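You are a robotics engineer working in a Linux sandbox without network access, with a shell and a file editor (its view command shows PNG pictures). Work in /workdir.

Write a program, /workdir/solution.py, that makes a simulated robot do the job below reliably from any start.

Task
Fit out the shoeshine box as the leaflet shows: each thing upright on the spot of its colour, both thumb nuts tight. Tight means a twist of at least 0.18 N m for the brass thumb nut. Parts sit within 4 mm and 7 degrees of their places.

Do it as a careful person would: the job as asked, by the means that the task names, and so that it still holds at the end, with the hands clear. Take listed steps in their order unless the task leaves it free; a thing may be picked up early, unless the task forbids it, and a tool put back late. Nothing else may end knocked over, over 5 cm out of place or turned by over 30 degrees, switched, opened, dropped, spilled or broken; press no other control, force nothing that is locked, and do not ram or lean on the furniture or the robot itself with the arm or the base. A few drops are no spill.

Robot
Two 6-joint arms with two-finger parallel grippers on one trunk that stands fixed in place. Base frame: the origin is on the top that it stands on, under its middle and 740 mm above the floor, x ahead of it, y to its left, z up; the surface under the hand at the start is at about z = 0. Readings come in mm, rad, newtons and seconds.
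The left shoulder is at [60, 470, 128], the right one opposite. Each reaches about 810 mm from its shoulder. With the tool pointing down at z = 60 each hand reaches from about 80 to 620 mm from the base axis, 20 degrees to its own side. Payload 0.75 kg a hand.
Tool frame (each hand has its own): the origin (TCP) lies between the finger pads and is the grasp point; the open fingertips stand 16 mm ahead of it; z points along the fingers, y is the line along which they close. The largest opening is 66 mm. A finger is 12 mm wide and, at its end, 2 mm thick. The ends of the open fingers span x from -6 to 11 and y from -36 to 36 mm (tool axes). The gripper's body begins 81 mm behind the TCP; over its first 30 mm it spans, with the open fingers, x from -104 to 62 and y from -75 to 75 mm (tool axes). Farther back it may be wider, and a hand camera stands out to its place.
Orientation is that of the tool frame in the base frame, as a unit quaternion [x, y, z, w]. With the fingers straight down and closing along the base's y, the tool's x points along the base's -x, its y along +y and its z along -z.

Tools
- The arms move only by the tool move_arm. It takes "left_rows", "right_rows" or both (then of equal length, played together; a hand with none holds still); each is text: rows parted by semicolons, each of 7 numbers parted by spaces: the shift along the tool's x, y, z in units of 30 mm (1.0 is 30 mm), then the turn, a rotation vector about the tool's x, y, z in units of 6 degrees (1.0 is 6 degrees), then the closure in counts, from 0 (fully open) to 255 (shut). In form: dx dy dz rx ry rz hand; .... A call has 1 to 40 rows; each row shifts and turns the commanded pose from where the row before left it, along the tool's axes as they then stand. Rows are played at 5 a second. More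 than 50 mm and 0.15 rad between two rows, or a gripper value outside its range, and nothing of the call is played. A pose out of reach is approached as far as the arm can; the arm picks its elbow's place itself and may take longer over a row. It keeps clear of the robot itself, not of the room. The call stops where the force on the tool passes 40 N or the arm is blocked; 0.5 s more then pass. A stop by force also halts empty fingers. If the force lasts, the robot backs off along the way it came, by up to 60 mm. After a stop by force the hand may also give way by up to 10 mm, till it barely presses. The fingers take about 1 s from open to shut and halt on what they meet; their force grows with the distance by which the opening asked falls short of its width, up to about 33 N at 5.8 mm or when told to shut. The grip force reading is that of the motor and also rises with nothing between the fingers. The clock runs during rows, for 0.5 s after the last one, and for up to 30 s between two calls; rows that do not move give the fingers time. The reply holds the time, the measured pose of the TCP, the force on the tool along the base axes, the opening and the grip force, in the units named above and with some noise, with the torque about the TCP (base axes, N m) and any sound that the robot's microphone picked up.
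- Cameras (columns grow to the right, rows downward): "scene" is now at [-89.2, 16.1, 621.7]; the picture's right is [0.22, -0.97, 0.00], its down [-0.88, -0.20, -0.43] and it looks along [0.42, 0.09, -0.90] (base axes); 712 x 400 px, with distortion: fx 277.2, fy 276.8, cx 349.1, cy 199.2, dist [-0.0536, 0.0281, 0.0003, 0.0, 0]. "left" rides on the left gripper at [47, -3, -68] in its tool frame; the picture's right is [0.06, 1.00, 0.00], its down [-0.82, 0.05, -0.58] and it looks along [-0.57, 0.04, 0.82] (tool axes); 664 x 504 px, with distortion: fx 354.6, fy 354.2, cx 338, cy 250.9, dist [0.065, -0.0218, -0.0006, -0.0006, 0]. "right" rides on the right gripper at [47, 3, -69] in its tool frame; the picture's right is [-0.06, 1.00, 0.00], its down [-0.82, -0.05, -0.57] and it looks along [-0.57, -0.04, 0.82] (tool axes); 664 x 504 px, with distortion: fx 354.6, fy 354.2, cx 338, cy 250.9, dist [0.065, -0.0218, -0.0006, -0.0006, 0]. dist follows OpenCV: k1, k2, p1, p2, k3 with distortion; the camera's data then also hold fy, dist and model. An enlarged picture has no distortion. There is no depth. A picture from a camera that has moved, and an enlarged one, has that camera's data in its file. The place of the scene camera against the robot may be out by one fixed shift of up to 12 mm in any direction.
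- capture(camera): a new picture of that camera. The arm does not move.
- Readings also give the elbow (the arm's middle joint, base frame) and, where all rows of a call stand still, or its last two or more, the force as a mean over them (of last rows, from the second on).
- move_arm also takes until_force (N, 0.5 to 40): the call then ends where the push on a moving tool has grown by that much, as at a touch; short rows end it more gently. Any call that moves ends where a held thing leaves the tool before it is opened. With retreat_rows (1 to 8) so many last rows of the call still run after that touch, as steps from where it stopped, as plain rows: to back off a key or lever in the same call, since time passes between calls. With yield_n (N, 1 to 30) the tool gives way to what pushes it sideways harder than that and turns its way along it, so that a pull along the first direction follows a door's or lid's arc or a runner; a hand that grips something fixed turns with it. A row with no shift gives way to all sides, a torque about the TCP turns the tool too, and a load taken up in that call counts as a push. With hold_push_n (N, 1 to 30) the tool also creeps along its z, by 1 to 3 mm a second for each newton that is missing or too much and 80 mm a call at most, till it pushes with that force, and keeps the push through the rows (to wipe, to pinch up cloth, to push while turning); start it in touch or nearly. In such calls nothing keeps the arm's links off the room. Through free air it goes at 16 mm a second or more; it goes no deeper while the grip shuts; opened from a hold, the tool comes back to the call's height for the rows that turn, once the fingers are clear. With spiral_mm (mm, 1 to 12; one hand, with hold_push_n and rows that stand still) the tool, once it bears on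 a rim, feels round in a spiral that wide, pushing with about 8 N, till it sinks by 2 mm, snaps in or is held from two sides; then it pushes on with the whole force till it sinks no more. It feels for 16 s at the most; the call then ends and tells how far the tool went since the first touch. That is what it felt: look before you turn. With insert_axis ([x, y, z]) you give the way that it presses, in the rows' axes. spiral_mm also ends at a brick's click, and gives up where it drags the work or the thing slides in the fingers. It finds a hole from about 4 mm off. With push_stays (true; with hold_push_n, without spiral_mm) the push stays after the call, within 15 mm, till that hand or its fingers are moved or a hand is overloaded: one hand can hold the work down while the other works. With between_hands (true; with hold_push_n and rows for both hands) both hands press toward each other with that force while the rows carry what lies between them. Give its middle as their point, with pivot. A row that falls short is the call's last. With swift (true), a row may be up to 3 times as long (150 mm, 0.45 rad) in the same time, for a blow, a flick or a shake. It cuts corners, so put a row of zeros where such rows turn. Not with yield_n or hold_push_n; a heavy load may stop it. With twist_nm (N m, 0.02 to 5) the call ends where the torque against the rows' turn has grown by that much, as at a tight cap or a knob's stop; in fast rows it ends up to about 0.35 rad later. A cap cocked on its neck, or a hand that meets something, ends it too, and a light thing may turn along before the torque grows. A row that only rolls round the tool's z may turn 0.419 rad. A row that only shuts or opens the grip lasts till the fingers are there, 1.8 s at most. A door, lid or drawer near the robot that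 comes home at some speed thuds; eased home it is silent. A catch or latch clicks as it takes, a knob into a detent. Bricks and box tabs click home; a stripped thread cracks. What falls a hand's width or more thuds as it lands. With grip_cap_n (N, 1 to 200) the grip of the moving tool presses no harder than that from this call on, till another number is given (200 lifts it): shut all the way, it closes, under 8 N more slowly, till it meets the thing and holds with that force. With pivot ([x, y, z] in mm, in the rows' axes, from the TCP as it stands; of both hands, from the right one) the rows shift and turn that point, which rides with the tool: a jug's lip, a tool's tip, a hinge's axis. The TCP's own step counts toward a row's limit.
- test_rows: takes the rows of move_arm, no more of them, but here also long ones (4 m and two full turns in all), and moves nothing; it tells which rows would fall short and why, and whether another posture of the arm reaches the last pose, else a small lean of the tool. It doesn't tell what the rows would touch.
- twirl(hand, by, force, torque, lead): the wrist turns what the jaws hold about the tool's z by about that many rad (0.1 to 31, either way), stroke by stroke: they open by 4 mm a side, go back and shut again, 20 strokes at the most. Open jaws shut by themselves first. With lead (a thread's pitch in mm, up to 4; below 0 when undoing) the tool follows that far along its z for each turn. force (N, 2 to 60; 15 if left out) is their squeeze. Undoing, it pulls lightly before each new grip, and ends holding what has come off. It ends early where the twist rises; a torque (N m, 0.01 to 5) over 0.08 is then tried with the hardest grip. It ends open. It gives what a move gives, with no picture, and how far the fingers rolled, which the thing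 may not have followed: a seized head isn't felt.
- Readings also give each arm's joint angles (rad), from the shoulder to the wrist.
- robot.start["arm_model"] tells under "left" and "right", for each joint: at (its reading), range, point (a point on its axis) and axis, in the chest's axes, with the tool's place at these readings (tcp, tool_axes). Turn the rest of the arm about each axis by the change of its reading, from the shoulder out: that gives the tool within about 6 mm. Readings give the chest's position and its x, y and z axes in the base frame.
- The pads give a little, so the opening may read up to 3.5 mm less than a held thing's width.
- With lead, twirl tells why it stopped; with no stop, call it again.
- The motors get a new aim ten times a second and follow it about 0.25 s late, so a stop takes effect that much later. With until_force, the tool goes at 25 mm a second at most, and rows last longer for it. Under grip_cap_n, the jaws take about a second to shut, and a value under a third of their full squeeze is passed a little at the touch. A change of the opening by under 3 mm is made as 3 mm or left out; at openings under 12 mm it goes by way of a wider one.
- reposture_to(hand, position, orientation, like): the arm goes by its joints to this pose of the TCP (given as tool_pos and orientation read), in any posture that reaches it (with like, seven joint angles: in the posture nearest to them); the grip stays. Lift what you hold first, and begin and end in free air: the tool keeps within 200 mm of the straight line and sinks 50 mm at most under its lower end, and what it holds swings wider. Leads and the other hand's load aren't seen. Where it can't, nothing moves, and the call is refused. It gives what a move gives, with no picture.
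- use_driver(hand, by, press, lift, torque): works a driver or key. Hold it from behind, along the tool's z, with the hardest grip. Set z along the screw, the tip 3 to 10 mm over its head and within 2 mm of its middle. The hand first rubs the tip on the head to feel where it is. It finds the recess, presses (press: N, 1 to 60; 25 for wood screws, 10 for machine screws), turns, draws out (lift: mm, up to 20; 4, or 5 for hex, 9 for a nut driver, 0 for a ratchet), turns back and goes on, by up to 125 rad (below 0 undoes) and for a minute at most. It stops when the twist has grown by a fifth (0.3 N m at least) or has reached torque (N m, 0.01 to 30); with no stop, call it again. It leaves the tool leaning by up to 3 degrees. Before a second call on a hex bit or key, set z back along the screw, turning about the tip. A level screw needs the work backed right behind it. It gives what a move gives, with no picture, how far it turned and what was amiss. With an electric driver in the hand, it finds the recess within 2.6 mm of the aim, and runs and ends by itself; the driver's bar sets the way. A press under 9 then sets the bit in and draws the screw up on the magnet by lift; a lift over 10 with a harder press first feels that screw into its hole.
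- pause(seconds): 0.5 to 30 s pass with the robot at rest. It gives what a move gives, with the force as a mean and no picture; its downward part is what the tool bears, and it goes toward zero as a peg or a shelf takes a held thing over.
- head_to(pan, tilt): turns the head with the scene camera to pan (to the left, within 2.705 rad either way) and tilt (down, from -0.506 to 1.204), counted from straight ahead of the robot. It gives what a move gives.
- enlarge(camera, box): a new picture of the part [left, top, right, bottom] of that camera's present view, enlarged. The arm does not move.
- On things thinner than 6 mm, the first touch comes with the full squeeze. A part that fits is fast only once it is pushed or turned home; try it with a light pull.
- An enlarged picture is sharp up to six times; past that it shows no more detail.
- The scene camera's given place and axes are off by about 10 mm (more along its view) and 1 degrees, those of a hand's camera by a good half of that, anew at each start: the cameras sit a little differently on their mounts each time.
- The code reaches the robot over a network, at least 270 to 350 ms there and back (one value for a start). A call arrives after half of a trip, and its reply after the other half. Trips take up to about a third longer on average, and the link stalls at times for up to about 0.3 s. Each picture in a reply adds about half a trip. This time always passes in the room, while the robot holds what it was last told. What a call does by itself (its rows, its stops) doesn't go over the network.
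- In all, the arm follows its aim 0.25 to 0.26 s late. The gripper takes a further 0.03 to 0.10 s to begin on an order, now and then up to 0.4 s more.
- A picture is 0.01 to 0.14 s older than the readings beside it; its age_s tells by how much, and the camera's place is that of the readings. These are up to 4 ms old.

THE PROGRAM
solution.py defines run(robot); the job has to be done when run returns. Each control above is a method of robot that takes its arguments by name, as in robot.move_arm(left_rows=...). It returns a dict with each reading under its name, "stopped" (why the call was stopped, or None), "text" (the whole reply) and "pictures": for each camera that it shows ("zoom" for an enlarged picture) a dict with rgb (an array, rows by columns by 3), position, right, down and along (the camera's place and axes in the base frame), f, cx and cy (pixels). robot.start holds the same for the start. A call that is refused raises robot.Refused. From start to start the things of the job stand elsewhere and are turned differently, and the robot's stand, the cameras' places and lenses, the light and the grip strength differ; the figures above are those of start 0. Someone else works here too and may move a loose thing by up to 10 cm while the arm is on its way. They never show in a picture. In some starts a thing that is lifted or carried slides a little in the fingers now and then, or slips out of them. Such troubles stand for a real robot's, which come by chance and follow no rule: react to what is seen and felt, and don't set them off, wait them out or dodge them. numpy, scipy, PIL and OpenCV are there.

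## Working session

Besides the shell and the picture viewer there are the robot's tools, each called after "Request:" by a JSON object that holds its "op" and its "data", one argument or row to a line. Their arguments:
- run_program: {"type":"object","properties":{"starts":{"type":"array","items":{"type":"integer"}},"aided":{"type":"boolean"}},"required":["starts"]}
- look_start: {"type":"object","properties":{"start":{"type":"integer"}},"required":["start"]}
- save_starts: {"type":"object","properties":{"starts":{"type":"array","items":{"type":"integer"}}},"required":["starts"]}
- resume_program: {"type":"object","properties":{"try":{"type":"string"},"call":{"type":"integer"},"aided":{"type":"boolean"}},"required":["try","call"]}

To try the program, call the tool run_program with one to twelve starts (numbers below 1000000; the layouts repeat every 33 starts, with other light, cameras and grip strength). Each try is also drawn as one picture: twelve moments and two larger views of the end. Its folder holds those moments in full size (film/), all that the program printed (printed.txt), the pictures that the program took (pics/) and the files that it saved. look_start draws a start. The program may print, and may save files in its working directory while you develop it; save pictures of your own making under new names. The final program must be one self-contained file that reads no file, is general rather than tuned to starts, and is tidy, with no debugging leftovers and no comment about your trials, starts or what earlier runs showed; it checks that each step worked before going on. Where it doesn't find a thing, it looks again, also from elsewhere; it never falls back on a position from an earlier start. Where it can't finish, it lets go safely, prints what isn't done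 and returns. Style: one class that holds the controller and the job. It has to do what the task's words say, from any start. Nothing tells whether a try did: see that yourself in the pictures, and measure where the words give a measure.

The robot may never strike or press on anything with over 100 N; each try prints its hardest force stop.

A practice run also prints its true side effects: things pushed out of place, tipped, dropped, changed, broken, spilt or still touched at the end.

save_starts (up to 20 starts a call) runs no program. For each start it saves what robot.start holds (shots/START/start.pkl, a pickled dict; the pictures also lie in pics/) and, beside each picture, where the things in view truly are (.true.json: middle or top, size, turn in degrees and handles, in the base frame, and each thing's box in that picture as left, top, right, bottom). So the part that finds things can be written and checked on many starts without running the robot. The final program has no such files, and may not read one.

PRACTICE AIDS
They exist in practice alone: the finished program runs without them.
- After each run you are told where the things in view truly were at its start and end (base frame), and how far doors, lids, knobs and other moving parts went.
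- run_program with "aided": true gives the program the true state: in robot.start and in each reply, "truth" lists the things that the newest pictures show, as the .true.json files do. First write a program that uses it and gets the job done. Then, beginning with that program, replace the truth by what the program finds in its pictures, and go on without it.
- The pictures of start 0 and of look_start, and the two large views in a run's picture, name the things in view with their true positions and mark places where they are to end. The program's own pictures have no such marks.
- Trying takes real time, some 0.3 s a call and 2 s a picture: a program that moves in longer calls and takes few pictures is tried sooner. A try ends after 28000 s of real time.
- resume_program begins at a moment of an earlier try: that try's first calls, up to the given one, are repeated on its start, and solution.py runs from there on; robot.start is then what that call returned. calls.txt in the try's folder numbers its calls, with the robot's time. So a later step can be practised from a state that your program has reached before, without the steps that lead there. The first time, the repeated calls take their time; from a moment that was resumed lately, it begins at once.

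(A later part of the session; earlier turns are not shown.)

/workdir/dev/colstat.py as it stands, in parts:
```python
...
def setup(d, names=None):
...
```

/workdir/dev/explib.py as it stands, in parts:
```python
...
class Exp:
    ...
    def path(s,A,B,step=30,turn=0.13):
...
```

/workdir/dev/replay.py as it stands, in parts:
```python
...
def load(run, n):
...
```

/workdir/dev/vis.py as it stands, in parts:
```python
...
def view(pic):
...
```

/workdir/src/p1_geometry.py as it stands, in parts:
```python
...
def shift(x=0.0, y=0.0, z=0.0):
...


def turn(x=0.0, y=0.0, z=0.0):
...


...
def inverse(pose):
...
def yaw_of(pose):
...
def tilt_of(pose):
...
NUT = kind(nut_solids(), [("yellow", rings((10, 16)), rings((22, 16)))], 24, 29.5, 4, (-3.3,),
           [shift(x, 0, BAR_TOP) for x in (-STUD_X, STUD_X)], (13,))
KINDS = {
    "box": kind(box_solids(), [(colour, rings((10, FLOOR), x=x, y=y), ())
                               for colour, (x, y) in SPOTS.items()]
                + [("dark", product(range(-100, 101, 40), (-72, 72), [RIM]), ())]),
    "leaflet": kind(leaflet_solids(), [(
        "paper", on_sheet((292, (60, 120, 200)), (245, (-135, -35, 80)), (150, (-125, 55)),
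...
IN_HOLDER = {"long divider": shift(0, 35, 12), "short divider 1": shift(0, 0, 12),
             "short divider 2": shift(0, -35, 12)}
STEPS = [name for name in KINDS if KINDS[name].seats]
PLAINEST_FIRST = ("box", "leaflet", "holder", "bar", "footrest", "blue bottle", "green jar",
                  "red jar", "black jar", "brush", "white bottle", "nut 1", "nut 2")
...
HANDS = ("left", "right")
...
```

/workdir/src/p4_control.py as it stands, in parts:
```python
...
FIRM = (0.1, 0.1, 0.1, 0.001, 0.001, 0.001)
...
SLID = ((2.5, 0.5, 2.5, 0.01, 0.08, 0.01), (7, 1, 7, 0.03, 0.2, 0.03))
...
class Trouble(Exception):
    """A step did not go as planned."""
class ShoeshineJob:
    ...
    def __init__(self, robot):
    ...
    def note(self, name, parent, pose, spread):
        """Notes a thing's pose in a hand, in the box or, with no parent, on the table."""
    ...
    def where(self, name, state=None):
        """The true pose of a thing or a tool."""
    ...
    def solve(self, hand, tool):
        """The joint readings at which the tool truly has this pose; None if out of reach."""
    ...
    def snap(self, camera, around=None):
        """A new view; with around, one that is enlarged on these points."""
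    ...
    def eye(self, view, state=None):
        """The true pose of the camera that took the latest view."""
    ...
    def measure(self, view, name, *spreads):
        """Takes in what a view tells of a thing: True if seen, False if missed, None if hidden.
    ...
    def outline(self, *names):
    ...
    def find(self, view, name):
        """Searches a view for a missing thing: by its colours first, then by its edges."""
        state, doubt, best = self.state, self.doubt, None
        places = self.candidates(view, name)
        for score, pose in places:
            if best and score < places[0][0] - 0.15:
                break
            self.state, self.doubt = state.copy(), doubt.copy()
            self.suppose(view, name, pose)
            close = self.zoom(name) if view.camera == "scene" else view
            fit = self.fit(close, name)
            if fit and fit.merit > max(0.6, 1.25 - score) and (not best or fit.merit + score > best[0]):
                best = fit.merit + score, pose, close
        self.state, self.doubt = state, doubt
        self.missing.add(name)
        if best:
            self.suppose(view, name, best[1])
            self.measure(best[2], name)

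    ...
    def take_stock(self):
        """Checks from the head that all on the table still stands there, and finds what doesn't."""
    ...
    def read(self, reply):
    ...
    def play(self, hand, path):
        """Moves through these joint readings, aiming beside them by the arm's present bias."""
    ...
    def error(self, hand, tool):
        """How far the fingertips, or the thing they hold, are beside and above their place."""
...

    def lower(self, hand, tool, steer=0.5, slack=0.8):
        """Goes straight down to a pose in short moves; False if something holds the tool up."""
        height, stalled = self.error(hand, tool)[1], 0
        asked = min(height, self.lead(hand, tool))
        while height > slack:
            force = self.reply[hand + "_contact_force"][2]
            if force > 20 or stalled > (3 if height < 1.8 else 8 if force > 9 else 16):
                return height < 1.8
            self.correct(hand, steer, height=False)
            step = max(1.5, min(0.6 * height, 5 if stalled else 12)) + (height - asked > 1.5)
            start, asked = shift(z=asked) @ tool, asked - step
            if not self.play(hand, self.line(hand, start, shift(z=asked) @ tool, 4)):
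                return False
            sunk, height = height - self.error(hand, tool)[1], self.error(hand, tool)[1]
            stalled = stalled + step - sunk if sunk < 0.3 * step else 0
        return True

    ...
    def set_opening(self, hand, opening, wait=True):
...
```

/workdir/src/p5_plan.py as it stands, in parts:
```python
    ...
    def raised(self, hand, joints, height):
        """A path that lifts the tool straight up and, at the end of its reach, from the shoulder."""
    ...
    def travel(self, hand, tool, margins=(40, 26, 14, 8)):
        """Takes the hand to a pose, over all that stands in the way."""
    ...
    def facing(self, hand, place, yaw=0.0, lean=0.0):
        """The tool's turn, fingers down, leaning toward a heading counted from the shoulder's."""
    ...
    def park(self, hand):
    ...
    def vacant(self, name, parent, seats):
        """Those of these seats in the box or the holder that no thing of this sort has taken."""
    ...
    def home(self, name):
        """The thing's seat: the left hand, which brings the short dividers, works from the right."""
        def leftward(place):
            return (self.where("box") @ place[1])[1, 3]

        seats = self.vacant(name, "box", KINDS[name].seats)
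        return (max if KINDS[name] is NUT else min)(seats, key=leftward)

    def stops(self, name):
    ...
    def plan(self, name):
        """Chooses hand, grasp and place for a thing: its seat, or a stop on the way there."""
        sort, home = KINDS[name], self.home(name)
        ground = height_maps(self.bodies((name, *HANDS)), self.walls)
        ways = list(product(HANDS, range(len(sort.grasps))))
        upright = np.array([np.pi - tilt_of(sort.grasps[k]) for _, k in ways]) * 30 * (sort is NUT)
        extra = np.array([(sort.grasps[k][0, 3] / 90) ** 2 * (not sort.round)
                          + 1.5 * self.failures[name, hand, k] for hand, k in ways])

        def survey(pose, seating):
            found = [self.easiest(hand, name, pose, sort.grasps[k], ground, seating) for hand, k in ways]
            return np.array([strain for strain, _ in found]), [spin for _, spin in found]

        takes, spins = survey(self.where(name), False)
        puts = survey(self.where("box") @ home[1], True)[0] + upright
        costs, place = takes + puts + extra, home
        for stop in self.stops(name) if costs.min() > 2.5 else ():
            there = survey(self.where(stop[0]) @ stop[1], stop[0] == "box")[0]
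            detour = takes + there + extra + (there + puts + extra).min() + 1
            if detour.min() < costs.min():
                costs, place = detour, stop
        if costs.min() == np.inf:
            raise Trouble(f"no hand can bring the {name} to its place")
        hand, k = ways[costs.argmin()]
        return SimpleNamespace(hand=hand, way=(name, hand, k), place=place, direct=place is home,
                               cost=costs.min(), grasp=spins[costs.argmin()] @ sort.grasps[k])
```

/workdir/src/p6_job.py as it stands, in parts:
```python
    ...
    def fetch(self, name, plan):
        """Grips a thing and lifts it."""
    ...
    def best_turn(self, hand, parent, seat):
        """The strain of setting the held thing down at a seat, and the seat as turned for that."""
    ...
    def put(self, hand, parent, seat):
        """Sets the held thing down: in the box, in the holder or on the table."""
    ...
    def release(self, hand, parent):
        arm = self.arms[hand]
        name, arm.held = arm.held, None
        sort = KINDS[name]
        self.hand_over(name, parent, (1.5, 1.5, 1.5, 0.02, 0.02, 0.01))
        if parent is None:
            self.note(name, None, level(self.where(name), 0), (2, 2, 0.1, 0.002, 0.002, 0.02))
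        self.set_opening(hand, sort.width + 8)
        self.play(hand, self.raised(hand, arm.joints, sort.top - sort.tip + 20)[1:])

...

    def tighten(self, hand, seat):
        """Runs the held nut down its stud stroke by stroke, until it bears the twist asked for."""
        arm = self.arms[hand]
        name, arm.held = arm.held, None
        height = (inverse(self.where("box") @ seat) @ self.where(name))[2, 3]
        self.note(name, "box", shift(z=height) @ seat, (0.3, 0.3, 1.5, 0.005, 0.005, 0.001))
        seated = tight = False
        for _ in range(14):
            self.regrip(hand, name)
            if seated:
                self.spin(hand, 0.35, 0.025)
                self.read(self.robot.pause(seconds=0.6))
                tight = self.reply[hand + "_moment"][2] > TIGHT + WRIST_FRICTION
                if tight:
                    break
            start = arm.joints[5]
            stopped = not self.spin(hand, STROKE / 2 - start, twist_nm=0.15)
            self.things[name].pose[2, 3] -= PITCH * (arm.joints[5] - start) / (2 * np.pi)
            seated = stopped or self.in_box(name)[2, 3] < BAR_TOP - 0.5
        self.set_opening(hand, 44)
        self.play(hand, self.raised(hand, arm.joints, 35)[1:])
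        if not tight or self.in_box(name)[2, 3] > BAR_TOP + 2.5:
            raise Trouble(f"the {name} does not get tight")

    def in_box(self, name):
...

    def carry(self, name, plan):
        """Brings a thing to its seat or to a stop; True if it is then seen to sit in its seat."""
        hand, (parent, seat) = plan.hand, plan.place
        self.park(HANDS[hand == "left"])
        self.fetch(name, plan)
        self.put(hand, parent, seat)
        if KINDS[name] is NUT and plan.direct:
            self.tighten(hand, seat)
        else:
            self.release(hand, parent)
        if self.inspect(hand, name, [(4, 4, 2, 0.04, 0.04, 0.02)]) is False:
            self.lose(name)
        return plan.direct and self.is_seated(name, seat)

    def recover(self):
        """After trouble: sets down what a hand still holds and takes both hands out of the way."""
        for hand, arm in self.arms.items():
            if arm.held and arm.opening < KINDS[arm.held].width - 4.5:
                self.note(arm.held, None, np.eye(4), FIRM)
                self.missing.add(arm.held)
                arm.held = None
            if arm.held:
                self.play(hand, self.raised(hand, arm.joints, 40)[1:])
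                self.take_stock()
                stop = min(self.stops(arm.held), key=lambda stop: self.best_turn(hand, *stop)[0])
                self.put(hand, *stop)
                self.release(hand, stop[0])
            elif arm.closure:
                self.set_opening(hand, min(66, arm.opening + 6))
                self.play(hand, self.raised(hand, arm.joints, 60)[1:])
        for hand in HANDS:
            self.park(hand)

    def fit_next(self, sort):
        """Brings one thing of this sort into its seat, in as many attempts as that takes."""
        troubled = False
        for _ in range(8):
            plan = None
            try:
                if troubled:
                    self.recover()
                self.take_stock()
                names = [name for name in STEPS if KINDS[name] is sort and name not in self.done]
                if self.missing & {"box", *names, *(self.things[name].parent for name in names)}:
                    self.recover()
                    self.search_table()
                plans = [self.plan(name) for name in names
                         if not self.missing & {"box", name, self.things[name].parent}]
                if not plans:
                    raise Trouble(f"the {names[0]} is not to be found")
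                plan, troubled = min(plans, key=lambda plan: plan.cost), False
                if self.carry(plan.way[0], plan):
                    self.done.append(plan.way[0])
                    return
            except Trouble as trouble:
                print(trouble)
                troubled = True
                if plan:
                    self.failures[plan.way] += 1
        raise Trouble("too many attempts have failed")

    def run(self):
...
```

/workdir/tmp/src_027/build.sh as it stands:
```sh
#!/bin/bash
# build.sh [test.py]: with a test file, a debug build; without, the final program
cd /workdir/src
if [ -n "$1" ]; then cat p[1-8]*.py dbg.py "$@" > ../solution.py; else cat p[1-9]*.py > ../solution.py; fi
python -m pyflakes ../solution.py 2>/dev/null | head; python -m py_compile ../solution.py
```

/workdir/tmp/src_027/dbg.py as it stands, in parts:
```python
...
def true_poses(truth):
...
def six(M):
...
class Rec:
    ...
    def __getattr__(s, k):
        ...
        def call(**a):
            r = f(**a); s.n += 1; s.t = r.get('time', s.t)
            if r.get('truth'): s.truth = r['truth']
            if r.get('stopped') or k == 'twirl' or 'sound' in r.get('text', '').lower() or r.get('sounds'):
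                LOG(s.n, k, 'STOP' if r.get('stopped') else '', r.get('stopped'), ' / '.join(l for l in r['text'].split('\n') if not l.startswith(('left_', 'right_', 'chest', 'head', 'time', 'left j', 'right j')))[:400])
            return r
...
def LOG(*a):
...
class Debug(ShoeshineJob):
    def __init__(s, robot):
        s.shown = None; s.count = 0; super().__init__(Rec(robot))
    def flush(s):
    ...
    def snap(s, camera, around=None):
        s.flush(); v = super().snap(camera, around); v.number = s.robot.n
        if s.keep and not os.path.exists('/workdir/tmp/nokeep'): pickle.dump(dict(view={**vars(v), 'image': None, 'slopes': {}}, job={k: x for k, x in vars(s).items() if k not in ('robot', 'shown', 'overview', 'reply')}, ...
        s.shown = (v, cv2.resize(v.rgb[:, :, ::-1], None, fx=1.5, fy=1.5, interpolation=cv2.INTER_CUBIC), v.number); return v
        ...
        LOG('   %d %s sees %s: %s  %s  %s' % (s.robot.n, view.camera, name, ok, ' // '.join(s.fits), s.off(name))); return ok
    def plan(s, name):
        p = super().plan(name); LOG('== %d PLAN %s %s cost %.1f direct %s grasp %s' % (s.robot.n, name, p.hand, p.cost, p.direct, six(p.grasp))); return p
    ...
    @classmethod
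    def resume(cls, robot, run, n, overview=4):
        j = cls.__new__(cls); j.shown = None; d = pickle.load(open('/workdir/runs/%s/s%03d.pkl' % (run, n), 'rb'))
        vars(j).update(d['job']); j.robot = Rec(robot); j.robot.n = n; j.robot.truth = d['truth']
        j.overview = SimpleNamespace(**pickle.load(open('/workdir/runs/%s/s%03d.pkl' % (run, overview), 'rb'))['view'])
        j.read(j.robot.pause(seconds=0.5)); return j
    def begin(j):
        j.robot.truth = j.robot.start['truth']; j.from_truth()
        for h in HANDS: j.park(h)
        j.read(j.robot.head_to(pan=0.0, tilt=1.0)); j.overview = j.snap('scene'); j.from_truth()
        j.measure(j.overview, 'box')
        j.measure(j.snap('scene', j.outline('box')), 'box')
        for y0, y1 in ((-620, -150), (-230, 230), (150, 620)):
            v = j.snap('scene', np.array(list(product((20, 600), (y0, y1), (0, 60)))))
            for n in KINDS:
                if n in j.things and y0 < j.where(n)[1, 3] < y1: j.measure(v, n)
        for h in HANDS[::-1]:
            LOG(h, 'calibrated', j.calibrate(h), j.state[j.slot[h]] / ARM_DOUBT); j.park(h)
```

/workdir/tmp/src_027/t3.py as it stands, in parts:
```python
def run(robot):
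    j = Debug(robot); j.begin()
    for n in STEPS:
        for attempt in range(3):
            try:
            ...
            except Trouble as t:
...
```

```bash
cd /workdir; python - <<'E'
p='src/p5_plan.py'; s=open(p).read()
s=s.replace('''        if costs.min() == np.inf:
            raise Trouble(f"no hand can bring the {name} to its place")
''','')
s=s.replace('''        return SimpleNamespace(hand=hand, way=(name, hand, k), place=place, direct=place is home,
                               cost=costs.min(), grasp=spins[costs.argmin()] @ sort.grasps[k])''','''        return SimpleNamespace(name=name, hand=hand, way=k, place=place, direct=place is home,
                               cost=costs.min(), grasp=spins[costs.argmin()] @ sort.grasps[k])''')
s=s.replace('''        """The thing's seat: the left hand, which brings the short dividers, works from the right."""
        def leftward(place):
            return (self.where("box") @ place[1])[1, 3]

        seats = self.vacant(name, "box", KINDS[name].seats)
        return (max if KINDS[name] is NUT else min)(seats, key=leftward)
''','''        """The thing's seat. Of two, the right one is filled first, by way of the left if need be."""
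        seats = self.vacant(name, "box", KINDS[name].seats)
        if self.on_stud(name):
            return min(seats, key=lambda place: np.linalg.norm(place[1] - self.in_box(name)))
        first = max if KINDS[name] is NUT else min
        return first(seats, key=lambda place: (self.where("box") @ place[1])[1, 3])

    def on_stud(self, name):
        return KINDS[name] is NUT and self.things[name].parent == "box"
''')
s=s.replace("if costs.min() > 2.5 else ():","if costs.min() > 2.5 and not self.on_stud(name) else ():")
open(p,'w').write(s)
p='src/p6_job.py'; s=open(p).read()
s=s.replace('''    def carry(self, name, plan):
        """Brings a thing to its seat or to a stop; True if it is then seen to sit in its seat."""
        hand, (parent, seat) = plan.hand, plan.place
        self.park(HANDS[hand == "left"])
        self.fetch(name, plan)
        self.put(hand, parent, seat)
''','''    def carry(self, plan):
        """Brings a thing to its seat or to a stop; True if it is then seen to sit in its seat."""
        name, hand, (parent, seat) = plan.name, plan.hand, plan.place
        self.park(HANDS[hand == "left"])
        if self.on_stud(name):
            self.travel(hand, shift(z=30) @ self.where(name) @ plan.grasp)
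        else:
            self.fetch(name, plan)
            self.put(hand, parent, seat)
''').replace("self.tighten(hand, seat)","self.tighten(hand, name, seat)").replace('''    def tighten(self, hand, seat):''','''    def tighten(self, hand, name, seat):''').replace('''        name, arm.held = arm.held, None
        height = (inv''','''        arm.held = None
        height = (inv''')
s=s.replace('''                if self.carry(plan.way[0], plan):
                    self.done.append(plan.way[0])''','''                if plan.cost == np.inf:
                    raise Trouble(f"no hand can bring the {plan.name} to its place")
                if self.carry(plan):
                    self.done.append(plan.name)''').replace("self.failures[plan.way] += 1","self.failures[plan.name, plan.hand, plan.way] += 1")
a=s.index('    def recover('); b=s.index('    def fit_next(')
s=s[:a]+'''    def set_aside(self, hand):
        """Sets the held thing down at the easiest stop or, failing that, straight below."""
        name = self.arms[hand].held
        self.play(hand, self.raised(hand, self.arms[hand].joints, 40)[1:])
        self.take_stock()
        stops = sorted(self.stops(name), key=lambda stop: self.best_turn(hand, *stop)[0])
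        for parent, seat in stops[:2]:
            with suppress(Trouble):
                self.put(hand, parent, seat)
                self.release(hand, parent)
                return
        with suppress(Trouble):
            self.lower(hand, shift(z=-self.outline(name)[:, 2].min()) @ self.where(hand))
        self.release(hand, None)
        self.missing.add(name)

    def recover(self):
        """After trouble: sets down what a hand still holds and takes both hands out of the way."""
        for hand, arm in self.arms.items():
            if arm.held and arm.opening < KINDS[arm.held].width - 4.5:
                self.note(arm.held, None, np.eye(4), FIRM)
                self.missing.add(arm.held)
                arm.held = None
            if arm.held:
                self.set_aside(hand)
            elif arm.closure:
                self.set_opening(hand, min(66, arm.opening + 6))
                self.play(hand, self.raised(hand, arm.joints, 60)[1:])
                self.set_opening(hand, 66)
        for hand in HANDS:
            self.park(hand)

'''+s[b:]
open(p,'w').write(s)
p='src/p4_control.py'; s=open(p).read()
s=s.replace('''        state, doubt, best = self.state, self.doubt, None
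        places =''','''        if self.things[name].parent == "box" and self.measure(view, name, SLID[0]):
            self.missing.discard(name)
            return
        state, doubt, best = self.state, self.doubt, None
        places =''')
open(p,'w').write(s)

p='src/dbg.py'; s=open(p).read()
s=s.replace("if r.get('stopped') or k == 'twirl' or","if r.get('stopped') or 'out of reach' in r.get('text', '') or")
a=s.index('    def plan(s, name)'); b=s.index('    def lower(')
s=s[:a]+'''    def carry(s, p):
        LOG('== %d t%d PLAN %s %s cost %.1f direct %s grasp %s' % (s.robot.n, s.robot.t, p.name, p.hand, p.cost, p.direct, six(p.grasp)))
        try: ok = super().carry(p)
        except Trouble as t: LOG('TROUBLE', s.robot.n, t); raise
        LOG('DONE' if ok else 'STOPOVER' if not p.direct else 'MISPLACED', p.name, six(inverse(s.where('box') @ p.place[1]) @ s.where(p.name))); return ok
    def recover(s):
        LOG('RECOVER', s.robot.n)
        try: super().recover()
        except Trouble as t: LOG('TROUBLE in recover', s.robot.n, t); raise
    def candidates(s, view, name):
        c = super().candidates(view, name); s.fits = []; LOG('   %d %s seeks %s:' % (s.robot.n, view.camera, name), ' '.join('%.2f@%d,%d' % (a, *P[:2, 3]) for a, P in c)); return c
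    def find(s, view, name):
        super().find(view, name)
        if name in s.missing: LOG('   NOT FOUND', name, ' // '.join(s.fits))
    def find_walls(s, view): super().find_walls(view); LOG('walls', s.walls)
    def spin(s, hand, angle, pace=0.4, **k):
        r = super().spin(hand, angle, pace, **k)
        if pace < 0.1: LOG('  twist', s.reply[hand + '_moment'])
        return r
    def shuffle(s, hand, tool, *a):
        super().shuffle(hand, tool, *a); LOG('  %d shuffle %.1f/%.1f f %s' % (s.robot.n, *s.error(hand, tool), s.reply[hand + '_contact_force']))
    def verdict(s):
        s.snap('scene'); s.flush()
        if not s.robot.truth: return
        T = true_poses(s.robot.truth); out = []
        for n in STEPS:
            if n not in T: out.append(n + ' unseen'); continue
            M = inverse(T['box']) @ T[n]; k = KINDS[n]
            d, a = min((np.linalg.norm((M - seat)[:3, 3]), min(abs(np.degrees(yaw_of(inverse(seat @ t) @ M))) for t in k.turns)) for seat in k.seats)
            out.append('%s %.1f' % (n.replace('divider', 'div').replace(' bottle', '').replace(' jar', ''), d) + ('' if k.round else '/%.0f' % a) + ('!!' if d > 3.9 or not k.round and a > 6 else ''))
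        LOG('VERDICT t%d' % s.robot.t, ', '.join(out))
'''+s[b:]
s=s[:s.index('    def begin(j)')]
s=s.replace("""        s.shown = None; s.count = 0; super().__init__(Rec(robot))""","""        s.shown = None; s.count = 0; super().__init__(Rec(robot)); s.robot.truth = robot.start.get('truth')""")
s=s.replace("j.read(j.robot.pause(seconds=0.5)); return j","j.overview.image = cv2.GaussianBlur(j.overview.rgb.astype(np.float32) / 20, (0, 0), 0.7); j.read(j.robot.pause(seconds=0.5)); return j").replace("overview=4","overview=4")
s=s.replace("if s.keep and not os.path.exists('/workdir/tmp/nokeep'): pickle.dump(dict(view={**vars(v), 'image': None, 'slopes': {}}, job={k: x for k, x in vars(s).items() if k not in ('robot', 'shown', 'overview', 'reply')}","if s.keep and not os.path.exists('/workdir/tmp/nokeep'): pickle.dump(dict(view={**vars(v), 'image': None, 'slopes': {}}, job={k: x for k, x in vars(s).items() if k not in ('robot', 'shown', 'overview', 'reply', 'trace', 'fits')}")
open(p,'w').write(s)
open('src/t3.py','w').write('''def run(robot):
    j = Debug(robot); j.run(); j.verdict()
''')
E
src/build.sh t3.py; cat > dev/plan_all.py <<'E'
import sys; sys.path.insert(0,'/workdir/dev')
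from colstat import *
import time
D=pickle.load(open('/workdir/dev/set.pkl','rb'))
def job(s):
    d=D[s]; j,v=setup(d); j.missing=set(PLAINEST_FIRST)-set(d['T']); T=d['T']
    j.state[:]=0
    if (inverse(T['holder'])@T['long divider'])[1,3]<0: j.things['holder'].pose=T['holder']@turn(z=np.pi)
    for n,seat in IN_HOLDER.items(): j.note(n,'holder',seat,FIRM)
    j.state[j.slot['scene']]=d['cam']; j.find_walls(v); j.state[:]=0
    for h in HANDS:
        p=j.arms[h].shoulder+(250,-20*np.sign(j.arms[h].shoulder[1]),160); j.arms[h].joints=j.solve(h,shift(*p)@j.facing(h,p))
    return j
if __name__=='__main__':
  for s in map(int,sys.argv[1:]):
    j=job(s); out=[]; t=time.time()
    for step in STEPS:
        txt=''
        for k in range(3):
            p=min((j.plan(n) for n in STEPS if KINDS[n] is KINDS[step] and n not in j.done),key=lambda p:p.cost); n=p.name
            if p.cost==np.inf: txt+='FAIL'; j.note(n,*j.home(n),FIRM); break
            txt+='%s%d'%(p.hand[0].upper(),round(np.degrees(np.pi-tilt_of(p.grasp))))+('' if KINDS[n].round else '@%d'%p.grasp[0,3])+(('(%.1f)'%p.cost if p.cost>2 else '') if p.direct else '>')
            j.note(n,*p.place,FIRM)
            if p.direct: break
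        j.done.append(n); out.append(txt)
    print(s,'%d'%j.walls[1],' '.join(out),'%.0fs'%(time.time()-t),flush=True)
E
(python dev/plan_all.py $(seq 0 16) > tmp/pa0.txt &  python dev/plan_all.py $(seq 17 32) > tmp/pa1.txt; wait); cat tmp/pa0.txt tmp/pa1.txt
```

```text
0 698 L0@-11 L10@32 L10@41 L29 R29 R0>L29 R0 R19 R39(2.4) L0@3 R0>L0 R0 L0@-10 9s
1 594 L19@-1 L0@-20>L29@-37(3.8) L13@-26(2.5) R26(17.8) R26(22.7) R0 R0>L10(2.8) R19(2.1) R0(3.8) R19@61 L0 R0 L26@-3(2.6) 11s
2 694 L0@-11 L10@-32 L10@-32 R13(2.4) R29 L29(2.0) R26(15.0) R19 R39(2.4) L10@-14 L0 R0(3.0) L10@-13 7s
3 698 L0@-11 L10@-32 L10@32 L29 R29 R0>L0 R0 R19 R39(2.4) L0@11 R0>L0 R0 L0@-10 9s
4 698 L0@-11 L10@-32 L10@32 R0>L19 R29 R10>L0 R10 R19 L29 L0@11 L0 L10>R0 L0@-10 7s
5 566 L29@10(2.5) L29@-28>R19@25 L29@-28(2.3) R10 R0 R0 R26 R0 R13 R10@14 R0>L0 R26>R0 L13@-7>R0@-10 10s
6 646 L0@-11 L10@41 L10@32 R0 R19 R29 R0 R10 R19 FAIL L0 R10>R0 L10@-13 7s
7 566 L0@-11 L10@-32 L0@-20 R0 R19 R0>L0 R13 R19 L19 L10@-14 R0>L0 R0 L10@-13 9s
8 594 L19@-1 L10@32>R19@-25 L10@32 R0 R19 R29 R0 R19 R19 R10@14 R0>L0 R0 L19@-15(2.1) 8s
9 598 L19@-1 L29@-28(2.5) L10@-32 R29 R19 R0 R10>L10(2.5) L19 R0(3.5) R19@-61 R0>L0 R0 L0@-17>R29@-18 11s
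10 598 L19@-1 L10@32>R10@-32 L13@-17>L19@-25 R0 R10 R19 R0 R10 R19 R0@11 R0>L0 R0 L29@-18 8s
11 586 L0@-11 L10@-41 L10@-32 R0>L19 R29 L29 R13 L13 R0>L0 L0@-3 R0>L0 R0 L0@-10 11s
12 566 L10@-14 L10@32>R10@-32 L10@32 R0 R10 R26 R0 R19 R19 R10@14 R0>L0 R0 L26@-24 8s
13 566 L0@11 L10@23(4.7) L26@-13>L0@20 R0>L19 R29 R0>L0 R13 L10 R0>L13 L0@3 R0>L0 R0 L0@-17 12s
14 566 L10@-14 L10@-32>R10@-32 L10@-32 R0 R10 R19 R13 R0 R26 FAIL L0 R26>R0 L19@-15 7s
15 598 L10@0 L0@-20 L0@-20 R10 R10 R19 R10>L0 R26>L0 R10>L10 L10@14 R0>L0 L19(11.8) L10@-14 11s
16 694 L0@-11 L10@-32 L10@-41 R0>L29 R29 R0>L0 R13 R26 R0>L19 L10@14 L0 R0 L10@-13 7s
17 662 L0@-11 L10@-32 L10@-32 R0>L29 L29 R0>L0 R26(26.5) R29 L29 L10@-14 R0>L0 R10(6.1) L10@-13 13s
18 566 L10@-14 L10@23>R10@-41 L10@23 R0 R0 R19 R0 R0 R10 R0@56 R0>L0 R10>R0 L26@-24 10s
19 694 L0@-11 L10@41 L10@41(2.6) R10>L19 L0 R10>L0 R13 R26 R10>L0 L0@-18 R0>L0 R0 L0@-17 12s
20 586 L29@10(2.4) L10@-41>R19@-25 L19@-25 R0 R19 R29 R26(4.1) R10 R19 R10@-14 L0(2.5) R0 L26@-3>R26@-3 8s
21 646 L0@-11 L0@-29 L10@41 R0 R19 R10>L0 R0 L10 R29 L10@0 R0>L0 R0 L0@-17 9s
22 598 L10@-14 L10@-32>R10@-32 L0@-20 R0 R19 R29 R13 R10 R19 R13@-21 R0>L0 R0 L19@-15 8s
23 566 L19@-1 L10@-32>R10@-41 L10@-23 R0 L29 R19 R13 R19 R19 L26@10 R0>L0 R26>R0 L19@-15 10s
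24 694 L0@-11 L10@-32 L10@-41 R0 R19 R0>L0 R0 R19 L19 L10@0 R0>L0 R0 L10@-13 9s
25 594 L10@-14 R29@37 L0@-20 R0 R19 R29 R0 R10 R26(27.3) L29@64(2.5) R0>L0 R0 L19@-15 9s
26 566 L10@60 R39@40(4.7) L26@-13>L13@-26 R0 R10 R19 R0 R0 R26(2.9) R0@56 R0>L0 R26>R0 L10@-13 9s
27 646 L0@-11 L10@-32 L10@-32 R0 R10 R29 R0 R10 R26 L10@0 L0 R26>R0 L0@-10 6s
28 698 L0@-11 L10@32 L10@32 L29 R29 R0>L0 R10 R19 R39(2.3) L0@-18 L0 R19>R0 L0@-10 7s
29 694 L0@-11 L0@-29 L10@41 R26 R29 R10>L0 R0 R19 R29(2.4) L0@-11 R0>L0 R0 L0@-10 9s
30 566 FAIL R39@31(3.2) R39@40(3.9) R0 R0 R0 R26(26.0) R0 R0 R0@-3 R0(2.5) R0 L0@-17>R0@-10 5s
31 686 L10@0 L10@41(2.2) L29@46(22.2) R0 L10 R10>L0 R26(8.6) R19 R39(2.4) L0@3 L0 R0 L0@-10 7s
32 574 L0@-11 L10@32 L19@34 L29 R19 R10 R0>L0 R29(2.1) R0>L19 L0@11 R0>L0 R0(2.3) L10@-14 10s
```

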